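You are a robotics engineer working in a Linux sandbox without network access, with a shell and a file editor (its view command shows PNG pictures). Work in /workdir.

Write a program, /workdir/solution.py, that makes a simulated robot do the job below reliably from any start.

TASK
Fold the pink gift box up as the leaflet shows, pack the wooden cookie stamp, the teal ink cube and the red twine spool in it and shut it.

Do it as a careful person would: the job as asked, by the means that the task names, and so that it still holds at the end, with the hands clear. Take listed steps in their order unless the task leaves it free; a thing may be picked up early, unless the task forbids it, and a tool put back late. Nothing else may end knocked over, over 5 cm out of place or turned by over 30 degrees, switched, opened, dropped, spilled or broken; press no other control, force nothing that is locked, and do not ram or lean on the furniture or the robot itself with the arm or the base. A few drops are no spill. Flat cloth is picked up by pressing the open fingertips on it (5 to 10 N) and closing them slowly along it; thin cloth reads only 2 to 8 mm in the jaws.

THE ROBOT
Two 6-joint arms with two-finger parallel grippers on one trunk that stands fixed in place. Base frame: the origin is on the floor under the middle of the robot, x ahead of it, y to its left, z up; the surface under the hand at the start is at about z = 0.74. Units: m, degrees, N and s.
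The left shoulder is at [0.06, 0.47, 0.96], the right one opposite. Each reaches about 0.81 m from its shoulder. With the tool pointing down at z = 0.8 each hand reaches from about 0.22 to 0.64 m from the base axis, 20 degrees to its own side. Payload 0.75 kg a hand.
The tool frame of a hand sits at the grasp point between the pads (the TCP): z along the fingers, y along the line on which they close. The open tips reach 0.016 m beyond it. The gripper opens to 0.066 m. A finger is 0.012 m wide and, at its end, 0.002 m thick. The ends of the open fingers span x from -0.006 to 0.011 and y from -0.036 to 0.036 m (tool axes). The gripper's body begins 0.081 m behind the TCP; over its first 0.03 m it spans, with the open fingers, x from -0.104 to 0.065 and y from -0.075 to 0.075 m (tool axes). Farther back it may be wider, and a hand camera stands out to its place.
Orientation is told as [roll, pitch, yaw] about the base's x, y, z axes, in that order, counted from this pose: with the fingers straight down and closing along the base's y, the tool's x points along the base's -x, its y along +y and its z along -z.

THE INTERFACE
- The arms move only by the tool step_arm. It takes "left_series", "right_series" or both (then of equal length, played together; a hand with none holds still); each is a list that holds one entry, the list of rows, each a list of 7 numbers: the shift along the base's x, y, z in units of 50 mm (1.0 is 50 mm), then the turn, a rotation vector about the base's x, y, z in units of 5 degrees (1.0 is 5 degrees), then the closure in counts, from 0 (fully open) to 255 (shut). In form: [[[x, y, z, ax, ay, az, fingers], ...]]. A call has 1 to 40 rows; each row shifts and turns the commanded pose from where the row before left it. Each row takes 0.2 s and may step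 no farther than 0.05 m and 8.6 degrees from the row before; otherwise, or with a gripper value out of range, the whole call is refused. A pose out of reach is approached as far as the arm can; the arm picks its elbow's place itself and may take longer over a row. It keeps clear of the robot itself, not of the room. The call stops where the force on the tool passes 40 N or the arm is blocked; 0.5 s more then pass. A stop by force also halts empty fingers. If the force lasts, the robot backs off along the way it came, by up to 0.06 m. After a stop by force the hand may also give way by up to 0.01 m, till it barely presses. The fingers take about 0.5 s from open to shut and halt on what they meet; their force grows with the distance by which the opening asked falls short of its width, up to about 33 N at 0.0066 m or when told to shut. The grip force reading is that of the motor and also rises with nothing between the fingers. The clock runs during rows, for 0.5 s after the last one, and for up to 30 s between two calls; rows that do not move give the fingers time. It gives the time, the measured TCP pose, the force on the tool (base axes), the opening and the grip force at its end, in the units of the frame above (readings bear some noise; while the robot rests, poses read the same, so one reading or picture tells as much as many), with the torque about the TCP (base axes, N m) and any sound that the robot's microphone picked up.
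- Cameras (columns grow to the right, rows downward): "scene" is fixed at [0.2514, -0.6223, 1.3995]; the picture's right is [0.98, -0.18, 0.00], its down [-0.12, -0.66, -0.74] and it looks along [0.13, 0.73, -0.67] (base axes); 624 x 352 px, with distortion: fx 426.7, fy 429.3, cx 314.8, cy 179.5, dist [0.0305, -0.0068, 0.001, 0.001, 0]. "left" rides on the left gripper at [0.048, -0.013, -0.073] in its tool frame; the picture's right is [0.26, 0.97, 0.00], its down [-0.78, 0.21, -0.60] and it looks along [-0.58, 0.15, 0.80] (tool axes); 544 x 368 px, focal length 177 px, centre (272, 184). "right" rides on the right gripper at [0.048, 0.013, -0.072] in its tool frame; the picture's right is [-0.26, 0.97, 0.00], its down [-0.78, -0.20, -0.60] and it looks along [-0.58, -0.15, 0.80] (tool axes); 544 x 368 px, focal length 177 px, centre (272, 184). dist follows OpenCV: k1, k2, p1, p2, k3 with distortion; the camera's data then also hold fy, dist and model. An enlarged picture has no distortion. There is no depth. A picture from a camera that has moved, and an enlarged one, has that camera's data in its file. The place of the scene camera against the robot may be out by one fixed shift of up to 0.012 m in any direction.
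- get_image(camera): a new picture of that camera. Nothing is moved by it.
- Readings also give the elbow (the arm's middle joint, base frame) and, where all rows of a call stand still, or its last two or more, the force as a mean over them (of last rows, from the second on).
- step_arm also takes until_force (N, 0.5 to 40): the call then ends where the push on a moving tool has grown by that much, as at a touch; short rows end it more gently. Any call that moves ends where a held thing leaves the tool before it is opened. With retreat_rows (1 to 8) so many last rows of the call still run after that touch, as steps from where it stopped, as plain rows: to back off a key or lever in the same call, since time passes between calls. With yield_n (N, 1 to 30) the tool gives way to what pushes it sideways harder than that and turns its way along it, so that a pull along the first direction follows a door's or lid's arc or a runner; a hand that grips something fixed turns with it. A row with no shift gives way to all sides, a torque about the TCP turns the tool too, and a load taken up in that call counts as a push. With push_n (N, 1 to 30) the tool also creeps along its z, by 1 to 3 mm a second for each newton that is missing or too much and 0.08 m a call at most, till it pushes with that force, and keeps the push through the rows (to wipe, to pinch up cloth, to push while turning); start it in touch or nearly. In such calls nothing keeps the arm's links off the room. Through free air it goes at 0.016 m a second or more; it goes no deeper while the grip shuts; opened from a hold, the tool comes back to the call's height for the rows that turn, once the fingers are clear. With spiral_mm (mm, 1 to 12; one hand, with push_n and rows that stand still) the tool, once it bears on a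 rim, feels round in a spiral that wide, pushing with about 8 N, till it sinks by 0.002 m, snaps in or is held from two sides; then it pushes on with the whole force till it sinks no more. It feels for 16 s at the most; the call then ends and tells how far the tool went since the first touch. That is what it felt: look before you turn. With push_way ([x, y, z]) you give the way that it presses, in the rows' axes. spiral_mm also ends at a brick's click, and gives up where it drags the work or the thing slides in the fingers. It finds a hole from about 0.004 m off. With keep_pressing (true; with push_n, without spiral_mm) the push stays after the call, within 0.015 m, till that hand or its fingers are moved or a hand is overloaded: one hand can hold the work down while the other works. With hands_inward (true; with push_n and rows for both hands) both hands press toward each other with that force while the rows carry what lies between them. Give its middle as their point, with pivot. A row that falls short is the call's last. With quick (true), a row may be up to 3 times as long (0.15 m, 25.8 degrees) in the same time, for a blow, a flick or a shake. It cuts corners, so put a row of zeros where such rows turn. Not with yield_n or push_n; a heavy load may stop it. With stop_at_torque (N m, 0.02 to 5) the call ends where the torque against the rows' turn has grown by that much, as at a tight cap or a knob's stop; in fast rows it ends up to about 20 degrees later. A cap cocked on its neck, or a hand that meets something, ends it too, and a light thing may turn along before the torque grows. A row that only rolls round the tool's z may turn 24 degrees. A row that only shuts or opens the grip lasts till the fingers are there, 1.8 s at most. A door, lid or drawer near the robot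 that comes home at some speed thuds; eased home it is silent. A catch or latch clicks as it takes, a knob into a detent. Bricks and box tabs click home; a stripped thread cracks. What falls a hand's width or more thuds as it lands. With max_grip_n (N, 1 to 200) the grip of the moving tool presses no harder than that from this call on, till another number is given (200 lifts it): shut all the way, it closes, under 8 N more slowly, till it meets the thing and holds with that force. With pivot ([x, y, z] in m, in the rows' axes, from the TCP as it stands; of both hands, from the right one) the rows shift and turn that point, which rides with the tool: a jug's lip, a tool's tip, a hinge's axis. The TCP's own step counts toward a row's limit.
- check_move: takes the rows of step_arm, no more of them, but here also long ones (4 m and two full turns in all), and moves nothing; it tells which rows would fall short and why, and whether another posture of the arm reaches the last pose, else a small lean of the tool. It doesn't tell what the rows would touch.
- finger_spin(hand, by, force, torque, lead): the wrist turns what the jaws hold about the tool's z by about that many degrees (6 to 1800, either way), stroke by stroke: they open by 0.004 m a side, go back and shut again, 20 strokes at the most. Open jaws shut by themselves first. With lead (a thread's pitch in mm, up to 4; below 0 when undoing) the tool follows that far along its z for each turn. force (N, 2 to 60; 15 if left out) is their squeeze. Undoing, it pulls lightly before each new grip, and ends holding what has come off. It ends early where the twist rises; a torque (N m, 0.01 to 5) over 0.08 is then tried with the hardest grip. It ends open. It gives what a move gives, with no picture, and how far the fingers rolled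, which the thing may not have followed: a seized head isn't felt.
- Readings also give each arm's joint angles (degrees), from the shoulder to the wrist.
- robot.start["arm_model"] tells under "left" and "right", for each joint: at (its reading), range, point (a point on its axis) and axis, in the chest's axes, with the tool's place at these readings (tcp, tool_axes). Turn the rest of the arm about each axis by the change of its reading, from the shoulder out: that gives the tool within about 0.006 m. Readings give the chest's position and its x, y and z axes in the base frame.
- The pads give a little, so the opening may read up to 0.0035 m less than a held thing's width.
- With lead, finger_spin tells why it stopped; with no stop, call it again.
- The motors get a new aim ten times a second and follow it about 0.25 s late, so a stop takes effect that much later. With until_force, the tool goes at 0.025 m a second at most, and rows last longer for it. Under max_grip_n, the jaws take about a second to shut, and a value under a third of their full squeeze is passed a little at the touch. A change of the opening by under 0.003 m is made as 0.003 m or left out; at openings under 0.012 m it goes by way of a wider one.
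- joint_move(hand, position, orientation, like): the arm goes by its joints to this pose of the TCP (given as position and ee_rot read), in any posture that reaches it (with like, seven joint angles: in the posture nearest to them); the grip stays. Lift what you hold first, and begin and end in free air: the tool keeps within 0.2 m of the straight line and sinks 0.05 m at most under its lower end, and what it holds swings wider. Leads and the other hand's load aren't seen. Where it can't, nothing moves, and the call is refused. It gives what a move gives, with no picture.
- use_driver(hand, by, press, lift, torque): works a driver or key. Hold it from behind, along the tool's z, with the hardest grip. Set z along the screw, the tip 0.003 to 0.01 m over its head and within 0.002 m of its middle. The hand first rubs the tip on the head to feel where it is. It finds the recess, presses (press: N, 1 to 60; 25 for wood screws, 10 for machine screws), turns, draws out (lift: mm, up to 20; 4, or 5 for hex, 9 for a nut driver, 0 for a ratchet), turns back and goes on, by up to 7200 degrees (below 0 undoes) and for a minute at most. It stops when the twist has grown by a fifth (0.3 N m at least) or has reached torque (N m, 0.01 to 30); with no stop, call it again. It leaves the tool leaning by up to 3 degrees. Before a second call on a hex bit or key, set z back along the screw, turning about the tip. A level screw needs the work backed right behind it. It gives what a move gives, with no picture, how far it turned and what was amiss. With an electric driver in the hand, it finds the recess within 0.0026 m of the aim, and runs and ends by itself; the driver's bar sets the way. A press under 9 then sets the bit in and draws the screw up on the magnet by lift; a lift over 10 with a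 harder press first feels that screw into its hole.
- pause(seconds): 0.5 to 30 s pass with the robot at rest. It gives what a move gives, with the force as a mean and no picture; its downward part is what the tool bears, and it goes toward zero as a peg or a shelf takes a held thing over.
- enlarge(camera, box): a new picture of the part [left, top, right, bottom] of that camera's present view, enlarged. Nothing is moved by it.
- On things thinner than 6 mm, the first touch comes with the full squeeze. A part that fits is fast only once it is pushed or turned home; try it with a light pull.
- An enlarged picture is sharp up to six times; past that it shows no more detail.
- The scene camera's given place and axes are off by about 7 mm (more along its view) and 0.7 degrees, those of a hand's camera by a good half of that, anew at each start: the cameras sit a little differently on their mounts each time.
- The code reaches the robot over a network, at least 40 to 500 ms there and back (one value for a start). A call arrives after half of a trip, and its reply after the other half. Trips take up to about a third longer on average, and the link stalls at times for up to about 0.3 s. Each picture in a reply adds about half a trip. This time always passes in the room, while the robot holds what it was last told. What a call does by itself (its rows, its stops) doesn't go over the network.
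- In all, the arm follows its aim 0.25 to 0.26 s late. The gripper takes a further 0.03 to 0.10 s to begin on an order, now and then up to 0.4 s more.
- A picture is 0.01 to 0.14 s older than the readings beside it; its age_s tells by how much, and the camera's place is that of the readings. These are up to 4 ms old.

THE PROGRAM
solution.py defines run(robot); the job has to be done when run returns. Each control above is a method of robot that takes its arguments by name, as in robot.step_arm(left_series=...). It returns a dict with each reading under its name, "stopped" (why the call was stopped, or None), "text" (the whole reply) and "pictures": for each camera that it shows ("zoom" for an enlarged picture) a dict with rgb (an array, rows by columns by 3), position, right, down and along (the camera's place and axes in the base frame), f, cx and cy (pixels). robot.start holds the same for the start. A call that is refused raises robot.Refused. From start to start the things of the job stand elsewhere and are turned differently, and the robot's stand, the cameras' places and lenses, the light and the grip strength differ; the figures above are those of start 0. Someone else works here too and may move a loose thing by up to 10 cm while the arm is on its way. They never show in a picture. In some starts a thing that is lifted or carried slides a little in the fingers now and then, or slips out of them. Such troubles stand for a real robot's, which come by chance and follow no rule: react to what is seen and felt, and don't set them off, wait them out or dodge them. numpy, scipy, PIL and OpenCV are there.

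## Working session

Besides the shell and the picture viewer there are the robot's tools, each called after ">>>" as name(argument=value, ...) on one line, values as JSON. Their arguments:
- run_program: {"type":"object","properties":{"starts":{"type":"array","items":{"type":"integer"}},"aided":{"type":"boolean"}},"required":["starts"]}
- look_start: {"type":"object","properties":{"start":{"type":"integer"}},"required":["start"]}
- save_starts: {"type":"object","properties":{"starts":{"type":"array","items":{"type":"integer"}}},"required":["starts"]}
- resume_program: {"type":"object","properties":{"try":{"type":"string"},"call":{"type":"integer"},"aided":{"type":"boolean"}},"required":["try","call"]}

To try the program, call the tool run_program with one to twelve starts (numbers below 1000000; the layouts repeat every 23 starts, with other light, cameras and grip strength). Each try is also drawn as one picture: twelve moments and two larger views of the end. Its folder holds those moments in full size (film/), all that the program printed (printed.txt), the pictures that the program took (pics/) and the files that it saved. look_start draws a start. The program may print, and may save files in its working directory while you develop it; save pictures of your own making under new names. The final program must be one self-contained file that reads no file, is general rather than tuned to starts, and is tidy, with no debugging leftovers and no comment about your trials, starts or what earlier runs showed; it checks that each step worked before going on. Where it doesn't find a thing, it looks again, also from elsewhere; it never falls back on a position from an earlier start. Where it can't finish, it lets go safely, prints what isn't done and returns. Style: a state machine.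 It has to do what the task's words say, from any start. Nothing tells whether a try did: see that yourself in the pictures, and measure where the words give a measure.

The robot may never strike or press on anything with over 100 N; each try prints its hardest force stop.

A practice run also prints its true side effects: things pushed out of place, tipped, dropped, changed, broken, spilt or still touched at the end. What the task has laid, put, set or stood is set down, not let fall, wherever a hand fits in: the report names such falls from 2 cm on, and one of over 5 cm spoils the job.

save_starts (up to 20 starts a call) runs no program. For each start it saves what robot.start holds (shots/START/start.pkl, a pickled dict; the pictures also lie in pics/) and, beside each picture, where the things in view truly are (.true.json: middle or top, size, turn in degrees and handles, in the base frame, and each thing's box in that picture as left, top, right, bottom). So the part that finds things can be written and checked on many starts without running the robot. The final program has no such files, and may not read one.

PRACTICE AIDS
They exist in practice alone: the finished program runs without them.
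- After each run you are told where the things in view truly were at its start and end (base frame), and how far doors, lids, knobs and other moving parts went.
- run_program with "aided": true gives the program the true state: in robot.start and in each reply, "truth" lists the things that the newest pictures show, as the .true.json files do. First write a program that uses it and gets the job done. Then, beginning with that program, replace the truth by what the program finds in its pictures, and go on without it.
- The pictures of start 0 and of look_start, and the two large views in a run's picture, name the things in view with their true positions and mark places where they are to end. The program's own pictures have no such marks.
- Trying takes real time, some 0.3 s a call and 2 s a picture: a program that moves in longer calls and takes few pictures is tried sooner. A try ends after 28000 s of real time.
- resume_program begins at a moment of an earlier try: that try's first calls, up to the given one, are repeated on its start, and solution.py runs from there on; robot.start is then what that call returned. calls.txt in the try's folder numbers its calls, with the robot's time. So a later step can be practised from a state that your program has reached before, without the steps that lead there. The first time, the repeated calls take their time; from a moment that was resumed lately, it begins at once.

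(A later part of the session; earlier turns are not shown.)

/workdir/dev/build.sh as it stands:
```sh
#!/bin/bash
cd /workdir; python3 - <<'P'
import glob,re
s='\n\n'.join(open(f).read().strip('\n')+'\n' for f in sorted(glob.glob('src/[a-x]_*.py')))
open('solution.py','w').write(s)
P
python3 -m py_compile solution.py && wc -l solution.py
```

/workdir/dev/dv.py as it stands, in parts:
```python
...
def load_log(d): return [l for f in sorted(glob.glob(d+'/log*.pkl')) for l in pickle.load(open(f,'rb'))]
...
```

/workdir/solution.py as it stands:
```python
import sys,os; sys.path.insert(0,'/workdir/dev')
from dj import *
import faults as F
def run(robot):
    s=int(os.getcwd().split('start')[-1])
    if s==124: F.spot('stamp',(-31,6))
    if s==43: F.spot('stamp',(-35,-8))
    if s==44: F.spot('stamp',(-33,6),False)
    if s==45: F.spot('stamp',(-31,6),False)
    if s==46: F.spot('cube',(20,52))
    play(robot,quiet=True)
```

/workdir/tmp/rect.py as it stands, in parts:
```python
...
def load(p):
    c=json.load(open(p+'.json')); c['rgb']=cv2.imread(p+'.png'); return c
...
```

```bash
cd /workdir && bash dev/build.sh; cat > tmp/ends.py <<'EOF'
import sys; sys.path.insert(0,'/workdir/dev')
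from dj import *
for d in sorted(glob.glob('/workdir/runs/%s*'%sys.argv[1])):
    log=load_log(d); T={}; last=None; print(d[-12:])
    S,_=pickle.load(open(d+'/states.pkl','rb')); n0=min(S)-1
    for i,(name,kw,r) in enumerate(log):
        t={x['name']:x for x in r.get('truth',[])}
        if 'pink gift box' in t or 'pink gift box inside' in t: T.update(t)
        b=T.get('pink gift box')
        if not b: continue
        row=''
        for it in ITEMS:
            if it.name in t:
                a=np.radians(b['yaw']+90); p=(np.array(t[it.name]['centre'])-b['centre'])[:2]*1e3; q=np.array([[np.cos(a),np.sin(a)],[-np.sin(a),np.cos(a)]])@p
                if abs(q[0])<60 and abs(q[1])<90: row+=' %s(%.0f %.0f z%.0f y%.0f t%d)'%(it.name.split()[-1][:2],*q,(t[it.name]['centre'][2]-.74)*1e3,(t[it.name]['yaw']-b['yaw']+45)%90-45,t[it.name]['tilt'])
        if 'st(' in row and row!=last or '46' in d[-2:] and row and row!=last: print('  ',i+n0,row); last=row
EOF
python3 tmp/ends.py 099; sed -n '/fetch_item/,$p' runs/099_start43/trace.txt | tail -48 | cut -c1-130
```

```text
2449 solution.py
099_start123
   618  cu(23 31 z12 y0 t0) sp(22 -27 z12 y-42 t0) st(-22 -0 z84 y0 t1)
   619  cu(23 31 z12 y0 t0) sp(22 -27 z12 y-42 t0) st(-19 1 z23 y0 t0)
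   620  cu(23 31 z12 y0 t0) sp(22 -27 z12 y-42 t0) st(-22 2 z23 y0 t0)
   621  cu(23 31 z12 y0 t0) sp(22 -27 z12 y-42 t0) st(-23 1 z23 y0 t0)
   622  cu(23 31 z12 y0 t0) sp(22 -27 z12 y-42 t0) st(-21 1 z21 y0 t0)
   623  cu(23 31 z12 y0 t0) sp(22 -27 z12 y-42 t0) st(-21 -0 z13 y0 t0)
   624  cu(23 31 z12 y0 t0) sp(22 -27 z12 y-42 t0) st(-20 -0 z12 y0 t0)
   642  cu(24 31 z12 y0 t0) sp(23 -27 z13 y-42 t0) st(-20 -0 z13 y0 t0)
   643  cu(23 31 z12 y0 t0) sp(22 -27 z13 y-42 t0) st(-20 -0 z13 y0 t0)
   644  cu(23 31 z12 y0 t0) sp(22 -27 z12 y-42 t0) st(-20 -0 z12 y0 t0)
   650  cu(24 31 z12 y0 t0) sp(23 -27 z13 y-42 t0) st(-20 -1 z13 y0 t0)
   651  cu(24 32 z12 y0 t0) sp(23 -26 z13 y-42 t0) st(-20 0 z13 y-1 t0)
   652  cu(24 31 z12 y-1 t0) sp(23 -27 z13 y-42 t0) st(-20 0 z13 y-1 t0)
   653  cu(23 30 z12 y0 t0) sp(23 -27 z13 y-42 t0) st(-20 -0 z13 y0 t0)
   654  cu(24 31 z12 y-1 t0) sp(23 -27 z13 y-42 t0) st(-20 -0 z13 y-1 t0)
   655  cu(24 31 z12 y0 t0) sp(23 -27 z12 y-42 t0) st(-20 -1 z13 y-1 t0)
   656  cu(24 31 z12 y-1 t0) sp(23 -27 z12 y-42 t0) st(-21 0 z13 y-1 t0)
   657  cu(23 32 z12 y0 t0) sp(23 -27 z12 y-42 t0) st(-21 0 z13 y0 t0)
   658  cu(23 32 z12 y0 t0) sp(23 -26 z12 y-42 t0) st(-21 0 z12 y0 t0)
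   661  cu(23 32 z12 y0 t0) sp(23 -27 z12 y-42 t0) st(-21 0 z12 y0 t0)
   662  cu(23 31 z12 y0 t0) sp(23 -27 z12 y-42 t0) st(-21 0 z13 y0 t0)
   663  cu(24 31 z12 y0 t0) sp(23 -27 z12 y-42 t0) st(-21 -1 z13 y0 t0)
   664  cu(24 31 z12 y0 t0) sp(23 -27 z13 y-42 t0) st(-21 -1 z13 y0 t0)
   672  cu(24 31 z12 y-1 t0) sp(22 -27 z13 y-42 t0) st(-22 -0 z13 y-1 t0)
   673  cu(24 31 z12 y-1 t0) sp(22 -27 z13 y-42 t0) st(-21 -0 z13 y-1 t0)
   674  cu(24 31 z12 y0 t0) sp(23 -27 z13 y-42 t0) st(-21 -0 z13 y-1 t0)
   675  cu(24 31 z12 y0 t0) sp(23 -27 z13 y-42 t0) st(-21 -0 z13 y0 t0)
   686  cu(24 32 z12 y0 t0) sp(23 -27 z13 y-42 t0) st(-21 -0 z13 y0 t0)
   688  cu(24 32 z12 y0 t0) sp(22 -26 z13 y-42 t0) st(-21 -0 z13 y0 t0)
   689  cu(23 31 z12 y0 t0) sp(22 -28 z13 y-42 t0) st(-22 -0 z13 y-1 t0)
   691  cu(24 32 z12 y0 t0) sp(22 -27 z13 y-42 t0) st(-21 1 z13 y-1 t0)
   692  cu(24 31 z12 y-1 t0) sp(22 -27 z13 y-42 t0) st(-22 -0 z13 y-1 t0)
   694  cu(24 31 z12 y0 t1) sp(23 -28 z13 y-42 t1) st(-22 -0 z14 y0 t1)
   695  cu(24 31 z12 y0 t1) sp(23 -28 z13 y-42 t1) st(-22 -1 z13 y0 t1)
   696  cu(24 32 z12 y0 t1) sp(22 -27 z13 y-42 t1) st(-22 -0 z13 y0 t1)
   698  cu(24 31 z12 y0 t0) sp(22 -27 z13 y-42 t0) st(-22 -0 z13 y0 t0)
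   708  cu(24 31 z12 y0 t0) sp(22 -27 z12 y-42 t0) st(-22 -0 z13 y0 t0)
   709  cu(24 31 z12 y0 t0) sp(23 -28 z13 y-42 t0) st(-21 -1 z13 y0 t0)
   710  cu(24 31 z12 y0 t0) sp(23 -28 z12 y-42 t0) st(-21 -1 z12 y0 t0)
   711  cu(24 31 z12 y0 t0) sp(23 -28 z12 y-42 t0) st(-21 -1 z13 y0 t0)
   712  cu(24 31 z12 y0 t0) sp(23 -28 z12 y-42 t0) st(-21 -0 z12 y0 t0)
   713  cu(24 31 z12 y0 t0) sp(22 -27 z12 y-42 t0) st(-21 -0 z12 y-1 t0)
   714  cu(24 31 z12 y0 t0) sp(22 -27 z12 y-42 t0) st(-21 1 z12 y-1 t0)
   715  cu(24 32 z12 y-1 t0) sp(22 -27 z12 y-42 t0) st(-22 1 z12 y-1 t0)
   717  cu(24 32 z12 y-1 t0) sp(22 -27 z12 y-42 t0) st(-21 1 z12 y-1 t0)
   718  cu(25 31 z12 y-1 t0) sp(23 -28 z12 y-42 t0) st(-21 -0 z12 y-1 t0)
   723  cu(24 31 z12 y-1 t0) sp(23 -28 z12 y-42 t0) st(-22 -0 z12 y-1 t0)
099_start124
   650  cu(27 31 z12 y-1 t0) sp(30 -30 z12 y-37 t0) st(-33 8 z85 y-1 t0)
   651  cu(27 31 z12 y-1 t0) sp(30 -30 z12 y-37 t0) st(-31 9 z24 y-1 t0)
   652  cu(27 31 z12 y-1 t0) sp(30 -30 z12 y-37 t0) st(-33 9 z23 y-1 t0)
   653  cu(27 31 z12 y-1 t0) sp(30 -30 z12 y-37 t0) st(-34 8 z23 y0 t0)
   654  cu(27 30 z12 y0 t0) sp(29 -30 z12 y-36 t0) st(-31 6 z13 y0 t1)
   655  cu(27 30 z12 y0 t0) sp(29 -30 z12 y-36 t0) st(-31 6 z12 y0 t0)
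   674  cu(27 30 z12 y0 t0) sp(29 -29 z12 y-36 t0) st(-33 8 z13 y2 t0)
   675  cu(27 30 z12 y0 t0) sp(29 -29 z12 y-36 t0) st(-20 1 z86 y0 t0)
   676  cu(27 30 z12 y0 t0) sp(29 -29 z12 y-36 t0) st(-19 1 z23 y0 t0)
   677  cu(27 30 z12 y0 t0) sp(29 -29 z12 y-36 t0) st(-18 1 z21 y0 t0)
   678  cu(27 30 z12 y0 t0) sp(29 -29 z12 y-36 t0) st(-16 -0 z20 y0 t1)
   679  cu(27 30 z12 y0 t0) sp(29 -29 z12 y-36 t0) st(-17 -1 z20 y0 t1)
   680  cu(27 30 z12 y0 t0) sp(29 -29 z12 y-36 t0) st(-17 -0 z13 y0 t0)
   681  cu(27 30 z12 y0 t0) sp(29 -29 z12 y-36 t0) st(-17 -0 z12 y0 t0)
   699  cu(27 30 z12 y0 t0) sp(29 -30 z12 y-37 t0) st(-17 -0 z12 y0 t0)
   700  cu(27 30 z12 y-1 t0) sp(29 -30 z13 y-37 t0) st(-18 -1 z13 y0 t0)
   701  cu(27 30 z12 y-1 t0) sp(29 -30 z12 y-37 t0) st(-18 -1 z13 y0 t0)
   704  cu(27 30 z12 y-1 t0) sp(29 -30 z12 y-37 t0) st(-18 -1 z12 y0 t0)
   705  cu(27 30 z12 y-1 t0) sp(29 -30 z13 y-37 t0) st(-18 -1 z13 y0 t0)
   707  cu(27 30 z12 y-1 t0) sp(29 -30 z12 y-37 t0) st(-18 -1 z12 y0 t0)
   710  cu(28 30 z12 y-1 t0) sp(30 -30 z13 y-37 t0) st(-17 -1 z13 y0 t0)
   711  cu(27 30 z12 y0 t0) sp(30 -30 z13 y-36 t0) st(-18 -1 z13 y0 t0)
   712  cu(28 30 z12 y0 t0) sp(30 -30 z13 y-36 t0) st(-17 -1 z13 y0 t0)
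   713  cu(28 30 z12 y0 t0) sp(30 -30 z13 y-37 t0) st(-17 -0 z13 y0 t0)
   714  cu(28 30 z12 y-1 t0) sp(29 -30 z13 y-37 t0) st(-17 -1 z13 y0 t0)
   715  cu(28 30 z12 y-1 t0) sp(30 -30 z13 y-37 t0) st(-17 -1 z13 y0 t0)
   716  cu(27 30 z12 y0 t0) sp(29 -29 z13 y-36 t0) st(-17 -1 z13 y0 t0)
   717  cu(27 30 z12 y0 t0) sp(30 -30 z13 y-37 t0) st(-18 -1 z13 y0 t0)
   718  cu(28 29 z12 y-1 t0) sp(30 -31 z13 y-37 t0) st(-17 -2 z13 y0 t0)
   719  cu(28 29 z12 y-1 t0) sp(30 -31 z12 y-37 t0) st(-17 -1 z12 y0 t0)
   720  cu(28 29 z12 y-1 t0) sp(30 -31 z12 y-37 t0) st(-17 -2 z12 y0 t0)
   721  cu(28 30 z12 y-1 t0) sp(30 -30 z12 y-37 t0) st(-17 -1 z12 y0 t0)
   722  cu(28 30 z12 y-1 t0) sp(30 -30 z12 y-37 t0) st(-17 -1 z13 y0 t0)
   723  cu(27 30 z12 y0 t0) sp(29 -30 z13 y-36 t0) st(-19 -2 z13 y0 t0)
   724  cu(28 30 z12 y0 t0) sp(29 -30 z13 y-36 t0) st(-19 -2 z13 y0 t0)
   725  cu(28 30 z12 y0 t0) sp(29 -30 z13 y-36 t0) st(-18 -1 z13 y0 t0)
   727  cu(28 29 z12 y-1 t0) sp(29 -30 z13 y-37 t0) st(-18 -1 z13 y0 t0)
   732  cu(28 29 z12 y-1 t0) sp(30 -31 z13 y-36 t0) st(-18 -1 z13 y0 t0)
   733  cu(28 29 z12 y-1 t0) sp(30 -31 z13 y-36 t0) st(-18 -2 z13 y0 t0)
   734  cu(28 29 z12 y0 t0) sp(29 -31 z13 y-36 t0) st(-19 -2 z13 y0 t0)
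   735  cu(28 29 z12 y0 t0) sp(30 -31 z13 y-36 t0) st(-18 -2 z13 y0 t0)
   746  cu(28 29 z12 y0 t0) sp(30 -30 z13 y-36 t0) st(-18 -1 z13 y0 t0)
   751  cu(28 31 z12 y0 t0) sp(29 -31 z12 y-36 t0) st(-19 -2 z13 y1 t0)
   752  cu(28 30 z12 y0 t0) sp(29 -31 z12 y-36 t0) st(-19 -2 z13 y1 t0)
   753  cu(28 30 z12 y-1 t0) sp(29 -31 z13 y-36 t0) st(-19 -2 z13 y0 t0)
   754  cu(28 30 z12 y0 t0) sp(30 -30 z13 y-36 t0) st(-18 -1 z13 y1 t0)
   756  cu(29 30 z12 y0 t1) sp(29 -31 z13 y-36 t1) st(-18 -2 z13 y0 t1)
   765  cu(29 30 z12 y0 t1) sp(29 -31 z13 y-36 t1) st(-18 -2 z14 y0 t1)
   766  cu(29 30 z13 y0 t1) sp(29 -31 z13 y-36 t1) st(-18 -2 z14 y0 t1)
   767  cu(29 30 z13 y0 t1) sp(30 -31 z13 y-36 t1) st(-18 -2 z14 y0 t1)
   768  cu(29 30 z12 y0 t0) sp(29 -31 z13 y-36 t0) st(-18 -2 z13 y0 t0)
   770  cu(29 29 z12 y0 t0) sp(29 -32 z12 y-36 t0) st(-19 -2 z12 y0 t0)
   771  cu(29 29 z12 y-1 t0) sp(30 -32 z13 y-37 t0) st(-18 -2 z13 y0 t0)
   772  cu(28 30 z12 y0 t0) sp(30 -30 z12 y-36 t0) st(-18 -2 z12 y1 t0)
   773  cu(30 30 z12 y-1 t0) sp(30 -31 z12 y-37 t0) st(-18 -2 z13 y0 t0)
   774  cu(30 30 z12 y-1 t0) sp(30 -31 z12 y-37 t0) st(-18 -2 z12 y0 t0)
   775  cu(29 30 z12 y0 t0) sp(31 -31 z12 y-36 t0) st(-18 -3 z12 y0 t0)
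   776  cu(29 29 z12 y0 t0) sp(30 -32 z12 y-36 t0) st(-19 -3 z12 y0 t0)
   777  cu(29 29 z12 y0 t0) sp(30 -31 z12 y-36 t0) st(-19 -3 z12 y0 t0)
   778  cu(29 29 z12 y0 t0) sp(30 -32 z12 y-36 t0) st(-19 -4 z12 y0 t0)
   779  cu(29 29 z12 y0 t0) sp(31 -32 z12 y-36 t0) st(-19 -3 z12 y1 t0)
   780  cu(29 29 z12 y0 t0) sp(30 -32 z12 y-36 t0) st(-19 -4 z12 y0 t0)
   781  cu(29 29 z12 y0 t0) sp(30 -33 z12 y-36 t0) st(-19 -4 z12 y0 t0)
/099_start43
   623  sp(29 -28 z12 y-6 t0) st(-38 -9 z82 y0 t1)
   624  sp(30 -28 z12 y-6 t0) st(-35 -9 z22 y0 t23)
   625  sp(30 -28 z12 y-6 t0) st(-33 -8 z21 y0 t23)
   626  sp(30 -28 z12 y-6 t0) st(-35 -8 z22 y0 t23)
   627  sp(29 -28 z12 y-6 t0) st(-36 -6 z18 y-1 t21)
   628  sp(29 -28 z12 y-6 t0) st(-37 -6 z12 y-1 t0)
   632  cu(28 30 z12 y-1 t0) sp(29 -28 z12 y-6 t0) st(-37 -6 z12 y-1 t0)
   645  cu(26 29 z12 y-1 t0) sp(29 -28 z12 y-6 t0) st(-37 -7 z12 y0 t0)
   646  cu(27 30 z86 y-1 t1) sp(29 -28 z86 y-7 t1) st(-37 -7 z87 y0 t1)
   647  cu(27 30 z24 y-1 t1) sp(29 -27 z24 y-6 t1) st(-37 -8 z25 y0 t0)
   648  cu(26 29 z23 y-1 t1) sp(29 -28 z23 y-6 t1) st(-37 -9 z24 y0 t0)
   649  cu(26 30 z24 y-1 t1) sp(29 -28 z24 y-6 t1) st(-37 -9 z25 y0 t1)
   650  cu(26 29 z24 y-1 t1) sp(28 -28 z24 y-6 t1) st(-38 -8 z25 y0 t0)
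   651  cu(25 30 z12 y-1 t0) sp(28 -28 z13 y-6 t0) st(-37 -8 z13 y0 t0)
   652  cu(26 30 z12 y-1 t0) sp(28 -28 z12 y-6 t0) st(-37 -8 z12 y0 t0)
   664  cu(27 29 z12 y-1 t0) sp(28 -28 z12 y-6 t0) st(-37 -8 z12 y0 t0)
   665  cu(26 29 z12 y-1 t0) sp(29 -29 z12 y-6 t0) st(-38 -9 z12 y0 t0)
   666  cu(26 29 z12 y-1 t0) sp(29 -29 z12 y-6 t0) st(-37 -9 z12 y0 t0)
   667  cu(25 30 z12 y0 t0) sp(29 -27 z13 y-6 t0) st(-37 -8 z13 y0 t0)
   668  cu(26 29 z12 y-1 t0) sp(29 -28 z12 y-6 t0) st(-37 -9 z12 y0 t0)
   673  sp(29 -28 z12 y-6 t0) st(-37 -9 z12 y0 t0)
   676  cu(26 29 z12 y-1 t0) sp(29 -28 z12 y-6 t0) st(-37 -9 z12 y0 t0)
   688  sp(29 -28 z12 y-6 t0) st(-37 -9 z12 y0 t0)
   692  cu(26 29 z12 y-1 t0) sp(29 -28 z12 y-6 t0) st(-37 -9 z12 y0 t0)
   695  sp(29 -28 z12 y-6 t0) st(-37 -9 z12 y0 t0)
   698  cu(26 29 z12 y-1 t0) sp(29 -28 z12 y-6 t0) st(-37 -9 z12 y0 t0)
   705  cu(25 30 z12 y-1 t0) sp(28 -28 z12 y-6 t0) st(-37 -8 z12 y0 t0)
   706  cu(26 30 z85 y-1 t1) sp(29 -28 z87 y-6 t1) st(-37 -8 z87 y0 t1)
   707  cu(25 30 z24 y-1 t1) sp(28 -28 z25 y-6 t1) st(-37 -8 z25 y0 t1)
   708  cu(25 29 z22 y-1 t1) sp(28 -28 z23 y-6 t1) st(-37 -8 z24 y0 t1)
   709  cu(26 29 z22 y-1 t0) sp(28 -28 z23 y-6 t0) st(-37 -7 z23 y0 t0)
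   710  cu(25 29 z24 y-1 t1) sp(28 -28 z25 y-6 t1) st(-37 -8 z25 y0 t0)
   711  cu(25 29 z13 y-1 t0) sp(28 -28 z14 y-6 t0) st(-38 -8 z14 y0 t0)
   712  cu(25 29 z12 y-1 t0) sp(28 -28 z12 y-6 t0) st(-38 -8 z12 y0 t0)
   724  cu(25 30 z12 y-1 t0) sp(28 -28 z13 y-6 t0) st(-37 -7 z13 y0 t0)
   725  cu(25 30 z13 y-1 t1) sp(28 -28 z13 y-6 t1) st(-37 -7 z14 y0 t1)
   726  cu(25 30 z12 y-1 t0) sp(28 -28 z13 y-6 t0) st(-37 -7 z13 y0 t0)
   727  cu(25 29 z13 y0 t1) sp(29 -28 z13 y-6 t1) st(-37 -8 z15 y0 t1)
   728  cu(24 29 z12 y0 t0) sp(28 -28 z13 y-6 t0) st(-37 -8 z13 y0 t0)
   729  cu(24 29 z12 y0 t0) sp(28 -28 z12 y-6 t0) st(-37 -9 z12 y0 t0)
   754  sp(28 -28 z12 y-6 t0) st(-37 -9 z12 y0 t0)
   758  cu(24 29 z12 y0 t0) sp(28 -28 z12 y-6 t0) st(-37 -9 z12 y0 t0)
   761  sp(28 -28 z12 y-6 t0) st(-37 -9 z12 y0 t0)
   771  sp(28 -29 z12 y-6 t0) st(-37 -9 z12 y0 t0)
   772  sp(28 -28 z12 y-6 t0) st(-37 -9 z13 y0 t0)
   780  sp(27 -28 z12 y-6 t0) st(-38 -8 z13 y0 t0)
   781  sp(28 -28 z13 y-6 t0) st(-37 -8 z13 y0 t0)
   783  sp(27 -28 z13 y-6 t0) st(-38 -8 z13 y0 t0)
   784  sp(28 -28 z13 y-6 t0) st(-37 -8 z13 y0 t0)
   785  sp(27 -29 z12 y-6 t0) st(-38 -8 z13 y0 t0)
   786  sp(28 -28 z12 y-6 t0) st(-37 -8 z13 y1 t0)
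   787  sp(28 -28 z12 y-6 t0) st(-38 -7 z13 y0 t0)
   788  sp(27 -28 z12 y-6 t0) st(-38 -8 z13 y0 t0)
   792  sp(28 -28 z13 y-6 t0) st(-38 -8 z13 y0 t0)
   793  sp(28 -27 z12 y-6 t0) st(-37 -7 z13 y0 t0)
   796  cu(25 30 z12 y-1 t0) sp(28 -27 z12 y-6 t0) st(-37 -7 z13 y0 t0)
   802  cu(25 30 z12 y-1 t0) sp(28 -28 z13 y-6 t0) st(-37 -7 z13 y0 t0)
   803  cu(25 30 z12 y-1 t0) sp(28 -28 z12 y-6 t0) st(-37 -7 z13 y0 t0)
   804  cu(25 30 z12 y-1 t0) sp(28 -28 z13 y-6 t0) st(-37 -7 z13 y0 t0)
   805  cu(25 30 z12 y-1 t0) sp(27 -29 z13 y-7 t0) st(-37 -8 z13 y0 t0)
   806  cu(25 30 z12 y-2 t0) sp(28 -29 z13 y-7 t0) st(-37 -8 z13 y0 t0)
   807  cu(25 30 z12 y-1 t0) sp(28 -27 z13 y-6 t0) st(-37 -7 z13 y0 t0)
   812  cu(25 29 z12 y-1 t0) sp(28 -28 z13 y-6 t0) st(-37 -7 z13 y0 t0)
   814  cu(25 30 z12 y-1 t0) sp(28 -28 z13 y-6 t0) st(-37 -7 z13 y0 t0)
   821  cu(23 29 z12 y-1 t0) sp(27 -29 z13 y-6 t0) st(-38 -8 z13 y0 t0)
   822  cu(24 31 z12 y-1 t0) sp(28 -28 z12 y-6 t0) st(-37 -7 z13 y0 t0)
   823  cu(24 30 z13 y-1 t1) sp(27 -29 z14 y-7 t1) st(-37 -7 z13 y0 t1)
   824  cu(24 30 z13 y-1 t1) sp(28 -28 z15 y-6 t1) st(-37 -7 z14 y0 t1)
   826  cu(25 30 z12 y-1 t1) sp(28 -28 z13 y-7 t1) st(-37 -7 z14 y0 t1)
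   827  cu(25 30 z12 y-1 t0) sp(28 -28 z13 y-7 t0) st(-37 -7 z13 y0 t0)
   831  cu(25 30 z12 y-1 t0) sp(28 -29 z13 y-7 t0) st(-37 -7 z13 y0 t0)
   836  cu(25 30 z12 y-2 t0) sp(28 -29 z13 y-7 t0) st(-37 -7 z13 y0 t0)
   837  cu(24 30 z12 y-2 t0) sp(27 -29 z13 y-7 t0) st(-38 -7 z13 y0 t0)
   838  cu(24 31 z12 y-1 t0) sp(28 -28 z12 y-6 t0) st(-37 -8 z12 y0 t0)
   839  cu(24 31 z12 y-1 t0) sp(28 -28 z13 y-6 t0) st(-37 -8 z13 y0 t0)
   840  cu(24 31 z12 y-1 t0) sp(27 -29 z12 y-6 t0) st(-37 -8 z13 y0 t0)
   841  cu(24 31 z12 y-1 t0) sp(27 -28 z13 y-6 t0) st(-37 -8 z13 y0 t0)
   842  cu(25 31 z12 y-1 t0) sp(28 -28 z12 y-6 t0) st(-37 -7 z12 y0 t0)
   843  cu(24 31 z12 y-1 t0) sp(28 -28 z12 y-6 t0) st(-37 -7 z13 y0 t0)
   844  cu(24 30 z12 y-1 t0) sp(28 -29 z12 y-6 t0) st(-37 -8 z12 y0 t0)
   845  cu(25 30 z12 y-1 t0) sp(28 -28 z12 y-7 t0) st(-37 -7 z12 y0 t0)
   846  cu(23 31 z12 y-2 t0) sp(26 -28 z12 y-7 t0) st(-37 -7 z12 y-1 t0)
   847  cu(24 31 z12 y-1 t0) sp(27 -28 z12 y-7 t0) st(-37 -7 z12 y0 t0)
   848  cu(24 30 z12 y-2 t0) sp(27 -29 z12 y-7 t0) st(-37 -7 z12 y0 t0)
   849  cu(24 31 z12 y-2 t0) sp(27 -28 z12 y-7 t0) st(-37 -7 z12 y0 t0)
   850  cu(25 30 z12 y-2 t0) sp(27 -29 z12 y-7 t0) st(-37 -7 z12 y0 t0)
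   851  cu(25 30 z12 y-2 t0) sp(27 -29 z12 y-7 t0) st(-37 -7 z12 y0 t1)
   852  cu(25 30 z12 y-2 t0) sp(27 -29 z12 y-7 t0) st(-37 -7 z13 y0 t1)
   855  cu(25 30 z12 y-2 t0) sp(27 -29 z12 y-7 t0) st(-37 -7 z13 y0 t2)
   860  cu(25 30 z12 y-2 t0) sp(27 -29 z12 y-7 t0) st(-37 -7 z12 y0 t0)
/099_start44
   658  cu(29 28 z12 y0 t0) sp(23 -25 z12 y-4 t0) st(-39 3 z87 y2 t0)
   659  cu(29 28 z12 y0 t0) sp(23 -25 z12 y-4 t0) st(-37 4 z27 y2 t4)
   660  cu(29 28 z12 y0 t0) sp(23 -25 z12 y-4 t0) st(-37 5 z27 y2 t4)
   661  cu(29 27 z12 y0 t0) sp(23 -26 z12 y-4 t0) st(-35 5 z26 y2 t4)
   662  cu(29 27 z12 y0 t0) sp(23 -26 z12 y-4 t0) st(-36 4 z26 y1 t4)
   663  cu(29 27 z12 y0 t0) sp(23 -25 z12 y-4 t0) st(-32 4 z14 y1 t4)
   664  cu(29 27 z12 y0 t0) sp(23 -25 z12 y-4 t0) st(-32 4 z12 y1 t0)
   682  cu(30 27 z13 y0 t0) sp(23 -25 z13 y-4 t0) st(-31 4 z13 y1 t0)
   683  cu(30 28 z12 y0 t0) sp(24 -25 z13 y-4 t0) st(-31 4 z13 y1 t0)
   684  cu(30 27 z12 y0 t0) sp(23 -26 z13 y-5 t0) st(-31 3 z13 y1 t0)
   687  cu(29 27 z12 y1 t0) sp(24 -26 z13 y-4 t0) st(-32 4 z13 y2 t0)
   691  cu(29 27 z12 y1 t0) sp(24 -25 z13 y-4 t0) st(-32 4 z13 y2 t0)
   692  cu(29 27 z12 y1 t0) sp(24 -26 z13 y-4 t0) st(-31 3 z13 y2 t0)
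   693  cu(29 27 z12 y0 t0) sp(23 -26 z13 y-4 t0) st(-32 3 z13 y1 t0)
   694  cu(30 27 z12 y0 t0) sp(24 -26 z13 y-4 t0) st(-31 4 z13 y1 t0)
   695  cu(29 27 z12 y1 t0) sp(24 -26 z13 y-4 t0) st(-31 3 z13 y2 t0)
   696  cu(29 27 z12 y1 t0) sp(23 -25 z13 y-4 t0) st(-31 4 z13 y2 t0)
   697  cu(29 27 z12 y1 t0) sp(24 -26 z13 y-4 t0) st(-31 4 z13 y1 t0)
   698  cu(30 28 z12 y0 t0) sp(24 -26 z13 y-4 t0) st(-31 5 z13 y1 t0)
   699  cu(29 27 z12 y1 t0) sp(23 -25 z13 y-4 t0) st(-31 3 z13 y2 t0)
   700  cu(29 27 z12 y1 t0) sp(23 -25 z13 y-4 t0) st(-32 4 z13 y2 t0)
   701  cu(29 27 z12 y1 t0) sp(23 -25 z12 y-4 t0) st(-32 4 z12 y2 t0)
   702  cu(29 27 z12 y0 t0) sp(23 -26 z12 y-5 t0) st(-31 4 z12 y1 t0)
   703  cu(29 27 z12 y0 t0) sp(23 -26 z12 y-4 t0) st(-31 4 z13 y1 t0)
   704  cu(30 27 z12 y0 t0) sp(24 -26 z12 y-4 t0) st(-30 4 z12 y1 t0)
   705  cu(29 27 z12 y0 t0) sp(23 -25 z12 y-4 t0) st(-32 3 z13 y2 t0)
   706  cu(29 27 z12 y1 t0) sp(23 -25 z12 y-4 t0) st(-32 3 z13 y2 t0)
   707  cu(29 27 z12 y1 t0) sp(23 -25 z13 y-4 t0) st(-32 3 z13 y2 t0)
   709  cu(29 27 z12 y1 t0) sp(23 -25 z12 y-4 t0) st(-32 3 z13 y2 t0)
   713  cu(29 27 z12 y1 t0) sp(23 -25 z13 y-4 t0) st(-32 3 z13 y2 t0)
   714  cu(29 28 z12 y1 t0) sp(23 -25 z13 y-4 t0) st(-31 4 z13 y2 t0)
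   715  cu(30 28 z12 y0 t0) sp(24 -25 z12 y-4 t0) st(-32 3 z13 y2 t0)
   716  cu(30 28 z12 y0 t0) sp(23 -25 z13 y-4 t0) st(-32 3 z13 y2 t0)
   719  cu(30 28 z12 y0 t0) sp(23 -25 z12 y-4 t0) st(-32 3 z13 y2 t0)
   720  cu(30 27 z12 y0 t0) sp(23 -26 z13 y-4 t0) st(-32 2 z13 y2 t0)
   724  cu(30 27 z12 y0 t0) sp(24 -26 z13 y-4 t0) st(-32 3 z13 y2 t0)
   728  cu(30 27 z12 y0 t0) sp(24 -26 z13 y-4 t0) st(-31 4 z13 y2 t0)
   729  cu(30 27 z12 y0 t0) sp(24 -26 z12 y-4 t0) st(-31 4 z13 y2 t0)
   731  cu(30 27 z12 y0 t0) sp(24 -26 z13 y-4 t0) st(-31 4 z13 y2 t0)
   732  cu(30 27 z12 y0 t0) sp(24 -26 z13 y-5 t0) st(-31 4 z13 y2 t0)
   733  cu(30 27 z12 y0 t0) sp(23 -26 z13 y-4 t0) st(-31 3 z13 y2 t0)
   734  cu(30 27 z12 y0 t0) sp(23 -26 z12 y-4 t0) st(-31 3 z13 y2 t0)
   735  cu(30 28 z12 y1 t0) sp(24 -26 z13 y-4 t0) st(-32 3 z13 y2 t0)
   736  cu(30 28 z12 y1 t0) sp(23 -26 z13 y-4 t0) st(-32 3 z13 y2 t0)
   738  cu(30 27 z12 y0 t1) sp(22 -26 z13 y-5 t1) st(-32 4 z14 y1 t1)
   739  cu(30 27 z12 y0 t1) sp(22 -26 z13 y-5 t1) st(-32 4 z13 y1 t1)
   740  cu(30 27 z12 y0 t0) sp(22 -26 z13 y-5 t0) st(-32 4 z13 y1 t0)
   742  cu(30 27 z12 y0 t0) sp(23 -26 z13 y-5 t0) st(-32 4 z13 y1 t0)
   754  cu(30 27 z12 y0 t0) sp(23 -27 z12 y-5 t0) st(-31 3 z12 y1 t0)
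   756  cu(30 27 z12 y0 t0) sp(23 -26 z12 y-5 t0) st(-31 4 z12 y1 t0)
   757  cu(31 27 z12 y0 t0) sp(24 -27 z12 y-5 t0) st(-31 3 z12 y1 t0)
   758  cu(30 28 z12 y1 t0) sp(22 -27 z12 y-4 t0) st(-32 3 z12 y1 t0)
   759  cu(29 28 z12 y1 t0) sp(22 -26 z12 y-4 t0) st(-33 4 z12 y1 t0)
   760  cu(30 28 z12 y0 t0) sp(22 -26 z12 y-4 t0) st(-32 4 z12 y1 t0)
   761  cu(30 28 z12 y0 t0) sp(22 -26 z12 y-4 t0) st(-33 4 z12 y1 t0)
   762  cu(30 29 z12 y0 t0) sp(22 -26 z12 y-4 t0) st(-32 4 z12 y1 t0)
   763  cu(30 28 z12 y1 t0) sp(23 -26 z12 y-4 t0) st(-32 3 z12 y1 t0)
   767  cu(30 28 z12 y1 t0) sp(22 -27 z12 y-4 t0) st(-32 3 z12 y1 t0)
/099_start45
   695  cu(27 28 z12 y-1 t0) sp(28 -28 z12 y-24 t0) st(-35 5 z84 y-1 t0)
   696  cu(27 28 z12 y-1 t0) sp(28 -28 z12 y-24 t0) st(-33 6 z24 y-1 t0)
   697  cu(27 28 z12 y-1 t0) sp(28 -28 z12 y-24 t0) st(-35 8 z22 y-1 t0)
   698  cu(27 28 z12 y-1 t0) sp(28 -28 z12 y-24 t0) st(-34 6 z22 y-1 t0)
   699  cu(27 28 z12 y-1 t0) sp(28 -28 z12 y-24 t0) st(-34 5 z22 y-1 t0)
   700  cu(27 28 z12 y-1 t0) sp(27 -28 z12 y-24 t0) st(-33 4 z13 y-1 t0)
   701  cu(27 28 z12 y-1 t0) sp(27 -28 z12 y-24 t0) st(-33 4 z12 y-1 t0)
   719  cu(27 28 z12 y-1 t0) sp(28 -28 z12 y-24 t0) st(-32 4 z12 y-1 t0)
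   720  cu(27 28 z12 y-1 t0) sp(28 -28 z13 y-24 t0) st(-32 4 z13 y-1 t0)
   721  cu(27 28 z12 y-1 t0) sp(27 -28 z13 y-24 t0) st(-33 4 z13 y-1 t0)
   724  cu(27 28 z12 y-1 t0) sp(27 -28 z12 y-24 t0) st(-33 4 z13 y-1 t0)
   730  cu(26 28 z12 y-1 t0) sp(27 -28 z13 y-24 t0) st(-32 4 z13 y-1 t0)
   731  cu(27 30 z12 y0 t0) sp(28 -27 z13 y-23 t0) st(-32 4 z13 y0 t0)
   732  cu(27 28 z12 y-1 t0) sp(27 -29 z13 y-23 t0) st(-32 3 z13 y0 t0)
   733  cu(26 28 z12 y0 t0) sp(28 -28 z13 y-23 t0) st(-32 4 z13 y0 t0)
   734  cu(27 29 z12 y-1 t0) sp(28 -28 z13 y-23 t0) st(-31 4 z13 y0 t0)
   735  cu(26 29 z12 y0 t0) sp(27 -28 z13 y-23 t0) st(-32 4 z13 y0 t0)
   736  cu(27 29 z12 y-1 t0) sp(28 -27 z12 y-24 t0) st(-32 5 z13 y-1 t0)
   737  cu(27 28 z12 y0 t0) sp(28 -28 z12 y-23 t0) st(-32 3 z13 y0 t0)
   738  cu(26 28 z12 y-1 t0) sp(28 -28 z12 y-23 t0) st(-32 4 z13 y0 t0)
   740  cu(26 28 z12 y-1 t0) sp(28 -28 z12 y-23 t0) st(-32 4 z12 y0 t0)
   741  cu(26 28 z12 y-1 t0) sp(28 -28 z12 y-23 t0) st(-32 3 z13 y0 t0)
   742  cu(27 28 z12 y-1 t0) sp(28 -28 z12 y-23 t0) st(-32 4 z13 y0 t0)
   743  cu(27 29 z12 y-1 t0) sp(28 -28 z12 y-23 t0) st(-32 4 z13 y0 t0)
   744  cu(27 29 z12 y-1 t0) sp(28 -28 z13 y-23 t0) st(-32 4 z13 y0 t0)
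   747  cu(27 29 z12 y-1 t0) sp(28 -28 z12 y-23 t0) st(-32 4 z13 y0 t0)
   748  cu(27 29 z12 y-1 t0) sp(28 -28 z13 y-23 t0) st(-32 4 z13 y0 t0)
   751  cu(27 29 z12 y-1 t0) sp(28 -28 z12 y-23 t0) st(-32 4 z13 y0 t0)
   752  cu(28 29 z12 y-1 t0) sp(28 -28 z13 y-23 t0) st(-32 4 z13 y-1 t0)
   757  cu(27 29 z12 y-1 t0) sp(27 -28 z13 y-23 t0) st(-33 4 z13 y-1 t0)
   764  cu(27 29 z12 y-1 t0) sp(27 -28 z13 y-23 t0) st(-33 5 z13 y-1 t0)
   765  cu(27 29 z12 y-1 t0) sp(27 -28 z13 y-23 t0) st(-32 5 z13 y-1 t0)
   768  cu(27 30 z12 y-1 t0) sp(28 -28 z13 y-23 t0) st(-32 5 z13 y-1 t0)
   771  cu(28 29 z12 y-1 t0) sp(28 -28 z13 y-23 t0) st(-33 4 z13 y-1 t0)
   772  cu(27 30 z12 y-1 t0) sp(27 -27 z13 y-23 t0) st(-33 5 z13 y-1 t0)
   773  cu(27 29 z12 y-1 t0) sp(27 -27 z13 y-23 t0) st(-33 4 z13 y-1 t0)
   774  cu(28 29 z12 y-1 t0) sp(28 -27 z13 y-24 t0) st(-32 5 z13 y-1 t0)
   775  cu(28 29 z12 y-1 t0) sp(28 -27 z13 y-24 t0) st(-32 6 z13 y-1 t0)
   776  cu(28 29 z12 y-1 t1) sp(28 -27 z13 y-23 t1) st(-33 4 z14 y-1 t1)
   777  cu(28 29 z13 y-1 t1) sp(28 -28 z13 y-23 t1) st(-33 4 z14 y-1 t1)
   782  cu(28 30 z13 y-1 t1) sp(28 -27 z13 y-23 t1) st(-32 6 z14 y-1 t1)
   787  cu(28 30 z13 y-1 t1) sp(28 -27 z13 y-23 t1) st(-32 6 z15 y-1 t1)
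   789  cu(28 30 z12 y-1 t1) sp(28 -27 z13 y-23 t1) st(-32 6 z14 y-1 t1)
   790  cu(28 29 z13 y-1 t0) sp(27 -28 z13 y-24 t0) st(-33 4 z13 y-1 t0)
   791  cu(28 29 z12 y-1 t0) sp(28 -27 z13 y-23 t0) st(-32 6 z13 y-1 t0)
   793  cu(29 30 z12 y-1 t0) sp(28 -27 z12 y-24 t0) st(-32 6 z12 y-2 t0)
   794  cu(28 30 z12 y-1 t0) sp(28 -27 z12 y-23 t0) st(-33 5 z12 y-1 t0)
   795  cu(27 29 z12 y-1 t0) sp(27 -28 z12 y-24 t0) st(-33 5 z12 y-2 t0)
   796  cu(28 30 z12 y-1 t0) sp(27 -28 z12 y-24 t0) st(-33 5 z12 y-2 t0)
   797  cu(28 29 z12 y-1 t0) sp(27 -28 z12 y-24 t0) st(-33 5 z12 y-2 t0)
   799  cu(28 29 z12 y-1 t0) sp(28 -28 z12 y-24 t0) st(-33 5 z12 y-1 t0)
   800  cu(27 30 z12 y-1 t0) sp(27 -28 z12 y-24 t0) st(-34 5 z12 y-1 t0)
/099_start46
   532  cu(17 51 z84 y3 t0)
   533  cu(18 46 z23 y4 t0)
   534  cu(19 46 z22 y4 t0)
   535  cu(22 45 z21 y4 t1)
   536  cu(21 44 z21 y4 t1)
   537  cu(22 45 z12 y4 t0)
   538  cu(23 43 z12 y3 t0)
   580  cu(23 43 z12 y3 t0) sp(24 -29 z83 y-8 t0)
   581  cu(23 43 z12 y3 t0) sp(26 -28 z21 y-8 t0)
   582  cu(23 43 z12 y3 t0) sp(24 -26 z21 y-8 t0)
   583  cu(23 43 z12 y3 t0) sp(25 -29 z21 y-9 t0)
   584  cu(23 43 z12 y3 t0) sp(26 -28 z21 y-9 t0)
   585  cu(22 42 z12 y3 t0) sp(26 -28 z13 y-9 t0)
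   586  cu(22 42 z12 y3 t0) sp(26 -28 z12 y-9 t0)
   626  cu(22 42 z12 y3 t0) sp(26 -28 z12 y-9 t0) st(-24 -0 z85 y2 t1)
   627  cu(22 42 z12 y3 t0) sp(26 -28 z12 y-9 t0) st(-24 -0 z22 y2 t1)
   628  cu(22 42 z12 y3 t0) sp(26 -28 z12 y-9 t0) st(-19 1 z20 y2 t1)
   629  cu(22 42 z12 y3 t0) sp(26 -28 z12 y-9 t0) st(-19 1 z22 y2 t1)
   630  cu(22 42 z12 y3 t0) sp(26 -28 z12 y-9 t0) st(-19 -0 z22 y2 t1)
   631  cu(22 42 z12 y3 t0) sp(26 -28 z12 y-9 t0) st(-18 -0 z13 y2 t1)
   632  cu(22 42 z12 y3 t0) sp(26 -28 z12 y-9 t0) st(-18 -1 z12 y2 t0)
   648  cu(22 42 z12 y3 t0) sp(26 -28 z13 y-8 t0) st(-18 -1 z13 y2 t0)
   650  cu(22 42 z12 y3 t0) sp(26 -28 z13 y-8 t0) st(-18 -0 z13 y2 t0)
   653  cu(22 43 z12 y3 t0) sp(26 -27 z13 y-8 t0) st(-18 -0 z13 y2 t0)
   658  cu(22 42 z12 y3 t0) sp(27 -28 z13 y-9 t0) st(-18 -1 z13 y2 t0)
   659  cu(23 43 z12 y3 t0) sp(27 -28 z13 y-8 t0) st(-18 -2 z13 y2 t0)
   660  cu(22 42 z12 y3 t0) sp(26 -28 z13 y-8 t0) st(-19 -1 z13 y2 t0)
   661  cu(21 42 z12 y4 t0) sp(26 -27 z13 y-8 t0) st(-18 -1 z13 y2 t0)
   662  cu(22 43 z12 y3 t0) sp(27 -27 z13 y-8 t0) st(-18 -0 z13 y2 t0)
   663  cu(24 42 z12 y3 t0) sp(27 -28 z12 y-9 t0) st(-18 -1 z13 y2 t0)
   664  cu(22 42 z12 y4 t0) sp(27 -28 z12 y-8 t0) st(-18 -2 z12 y2 t0)
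   665  cu(22 43 z12 y3 t0) sp(27 -27 z12 y-8 t0) st(-18 -1 z13 y2 t0)
   666  cu(22 43 z12 y3 t0) sp(27 -27 z12 y-8 t0) st(-18 -1 z12 y2 t0)
   671  cu(23 43 z12 y3 t0) sp(27 -28 z12 y-8 t0) st(-18 -1 z13 y2 t0)
   672  cu(23 43 z12 y3 t0) sp(27 -28 z13 y-8 t0) st(-18 -1 z13 y2 t0)
   674  cu(22 43 z12 y3 t0) sp(26 -28 z13 y-8 t0) st(-19 -1 z13 y2 t0)
   678  cu(22 43 z12 y4 t0) sp(26 -28 z13 y-8 t0) st(-19 -1 z13 y2 t0)
   680  cu(23 43 z12 y3 t0) sp(26 -28 z13 y-9 t0) st(-19 -0 z13 y2 t0)
   681  cu(23 43 z12 y3 t0) sp(26 -28 z13 y-8 t0) st(-19 -0 z13 y2 t0)
   682  cu(22 43 z12 y3 t0) sp(26 -28 z13 y-8 t0) st(-19 -0 z13 y2 t0)
   689  cu(22 43 z12 y3 t0) sp(26 -27 z13 y-8 t0) st(-19 -0 z13 y2 t0)
   694  cu(22 42 z12 y3 t0) sp(26 -28 z13 y-8 t0) st(-19 -1 z13 y2 t0)
   699  cu(23 42 z12 y3 t0) sp(26 -28 z13 y-8 t0) st(-19 -1 z13 y2 t0)
   700  cu(22 42 z12 y3 t0) sp(26 -29 z13 y-8 t0) st(-19 -2 z13 y2 t0)
   701  cu(23 43 z12 y3 t0) sp(27 -27 z13 y-8 t0) st(-18 -0 z13 y2 t0)
   702  cu(23 43 z12 y3 t0) sp(27 -27 z13 y-8 t0) st(-19 -1 z13 y2 t0)
   704  cu(22 43 z12 y3 t1) sp(26 -28 z13 y-8 t1) st(-19 -1 z13 y2 t1)
   708  cu(22 42 z12 y3 t1) sp(26 -28 z13 y-8 t1) st(-19 -1 z13 y2 t1)
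   712  cu(22 42 z12 y3 t1) sp(26 -29 z13 y-8 t1) st(-19 -2 z13 y2 t1)
   714  cu(23 42 z12 y3 t1) sp(26 -29 z13 y-8 t1) st(-19 -2 z13 y2 t1)
   716  cu(22 42 z12 y3 t0) sp(26 -28 z13 y-8 t0) st(-19 -1 z13 y2 t0)
   718  cu(22 43 z12 y3 t0) sp(26 -28 z13 y-8 t0) st(-19 -1 z13 y2 t0)
   719  cu(23 43 z12 y3 t0) sp(27 -27 z12 y-8 t0) st(-19 -1 z12 y2 t0)
   722  cu(23 44 z12 y3 t0) sp(25 -28 z12 y-9 t0) st(-19 -0 z12 y1 t0)
   723  cu(22 44 z12 y3 t0) sp(26 -27 z12 y-8 t0) st(-20 0 z12 y2 t0)
   724  cu(23 45 z12 y4 t0) sp(26 -27 z12 y-8 t0) st(-19 -0 z12 y2 t0)
   725  cu(23 45 z12 y4 t0) sp(26 -27 z12 y-8 t0) st(-20 -1 z12 y2 t0)
   726  cu(22 46 z12 y4 t0) sp(26 -27 z12 y-8 t0) st(-19 1 z12 y2 t0)
   727  cu(22 46 z12 y4 t0) sp(26 -27 z12 y-8 t0) st(-20 0 z12 y2 t0)
   728  cu(22 46 z12 y4 t0) sp(26 -27 z12 y-8 t0) st(-19 1 z12 y2 t0)
   732  cu(23 45 z12 y4 t0) sp(26 -27 z12 y-8 t0) st(-19 1 z12 y2 t0)
  cost 3.2 left [] post 0.09 (d0.54 pitch49 slack26) front/fing46@19:-8 left wing/cam@2:3
     617 stamp 0.91 [265.  34. 761.] err -1 0 yaw 1 tilt0
  cost 3.2 left [] post 0.09 (d0.54 pitch49 slack26) front/fing46@19:-8 left wing/cam@2:7
     left [398. 226.] post 0.09 (d0.54 pitch49 slack26) front/fing46@19:-8 left wing/cam@2:7
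     632 stamp 0.97 [405. 224. 761.] err 0 -1 yaw 4 tilt0
[632 1381s] stow_item
     B=90 |368 224 -189  ~ 0.97 err 0.0 -1.5 -0.1 Lt81:+4 Li98:-3
     638 stamp 1.25 [405. 224. 761.] err 0 -1 yaw 7 tilt0
     left [388. 220.] post 0.00 (d0.45 pitch36 slack35) front/fing46@2:4 lid/cam@16:5 tuck/cam@14:5
     656 stamp 0.42  MISSED [0.392, 0.22, 0.752] tilt0
     656 stamp 0.44 [391. 221. 761.] err -0 -2 yaw 0 tilt0
[656 1435s] stow_item
     Rt=81 |391 261 -281  ~ 0.97 err -0.0 -1.0 -0.0 Lt81:+4 Li98:-3 Rt81:+4
     B=90 |361 224 -189  ~ 0.96 err 1.1 0.6 -0.1 Lt81:+4 Li98:-3 Rt81:+4 chk 0.95/107
     676 stamp 0.21  MISSED [0.4, 0.225, 0.752] tilt0
     676 stamp 0.06  MISSED [0.4, 0.225, 0.752] tilt0
     679 stamp 0.20  MISSED [0.4, 0.225, 0.752] tilt0
     683 stamp 0.30  MISSED [0.4, 0.225, 0.752] tilt0
     688 stamp 0.36  MISSED [0.4, 0.225, 0.752] tilt0
     692 stamp 0.86 [400. 226. 761.] err 1 -2 yaw 3 tilt0
[692 1536s] stow_item
     B=90 |361 224 -189  ~ 0.97 err 1.0 0.1 0.1 Lt81:+4 Li98:-3 Rt81:+4
     698 stamp 1.27 [399. 226. 761.] err -0 -1 yaw 0 tilt0
     left [382. 222.] post 0.00 (d0.44 pitch47 slack37) front/fing64@16:4
     716 stamp 1.11 [384. 218. 761.] err 0 -2 yaw 0 tilt0
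[716 1585s] stow_item
     Li=95 Ri=98 |386 181 -99  ~ 0.98 err -0.9 -4.6 0.2 Lt81:+4 Rt81:+4 Ri98:-3
     B=90 |365 222 -188  ~ 0.99 0.98 0.97 err 0.2 -2.9 0.1 Lt81:+4 Rt81:+4 Ri98:-3 chk 0.96/180
     742 stamp 0.28  MISSED [0.404, 0.223, 0.752] tilt0
     742 stamp 0.15  MISSED [0.404, 0.223, 0.752] tilt0
     745 stamp 0.21  MISSED [0.404, 0.223, 0.752] tilt0
     749 stamp 0.24  MISSED [0.404, 0.223, 0.752] tilt0
     754 stamp 0.34  MISSED [0.404, 0.223, 0.752] tilt0
     758 stamp 0.86 [405. 224. 761.] err 2 -2 yaw 3 tilt0
[758 1699s] crease_tuck
     Li=98 |365 223 -188  ~ 0.99 err 1.2 1.6 0.1 Lt81:+4 Li98:-3 Rt81:+4 Ri98:-3
     Ri=95 |365 222 -188  ~ 0.96 err 0.4 0.0 -0.4 Lt81:+4 Li98:-3 Rt81:+4 chk 0.99/207
     tuck=54 Rt=85 |370 219 -190  ~ 0.92 err 0.5 -2.7 0.1 lid1:+4 Lt81:+4 Li98:-3
[796 1777s] fold_right_wing
     Lt=85 Li=95 Rt=81 Ri=98 Rw=172 |369 218 -191  ~ 0.99 err -0.5 0.7 0.1 Rt81:+4 Ri98:-3
[813 1815s] fold_left_wing
     tuck=54 Lt=81 Li=98 Lw=172 Rt=85 Ri=95 Rw=104 |369 223 -189  ~ 0.94 err -1.2 -3.3 0.4 F90:-3 Lt81:+4
[829 1846s] shut_lid
  [838] row 1 (left hand): the held thing left the tool
[863 1917s] check_lid
     lid=82 tuck=97 Lt=85 Li=95 Lw=103 Rt=81 Ri=98 |373 222 -189  ~ 0.98 err 0.8 -2.9 0.6 F90:-8 lid82:+7 tuck97:-7 Rt81:+4 Ri98:-
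Not done: the lid does not go all the way down.
[869 1928s] end, real 2028s
```

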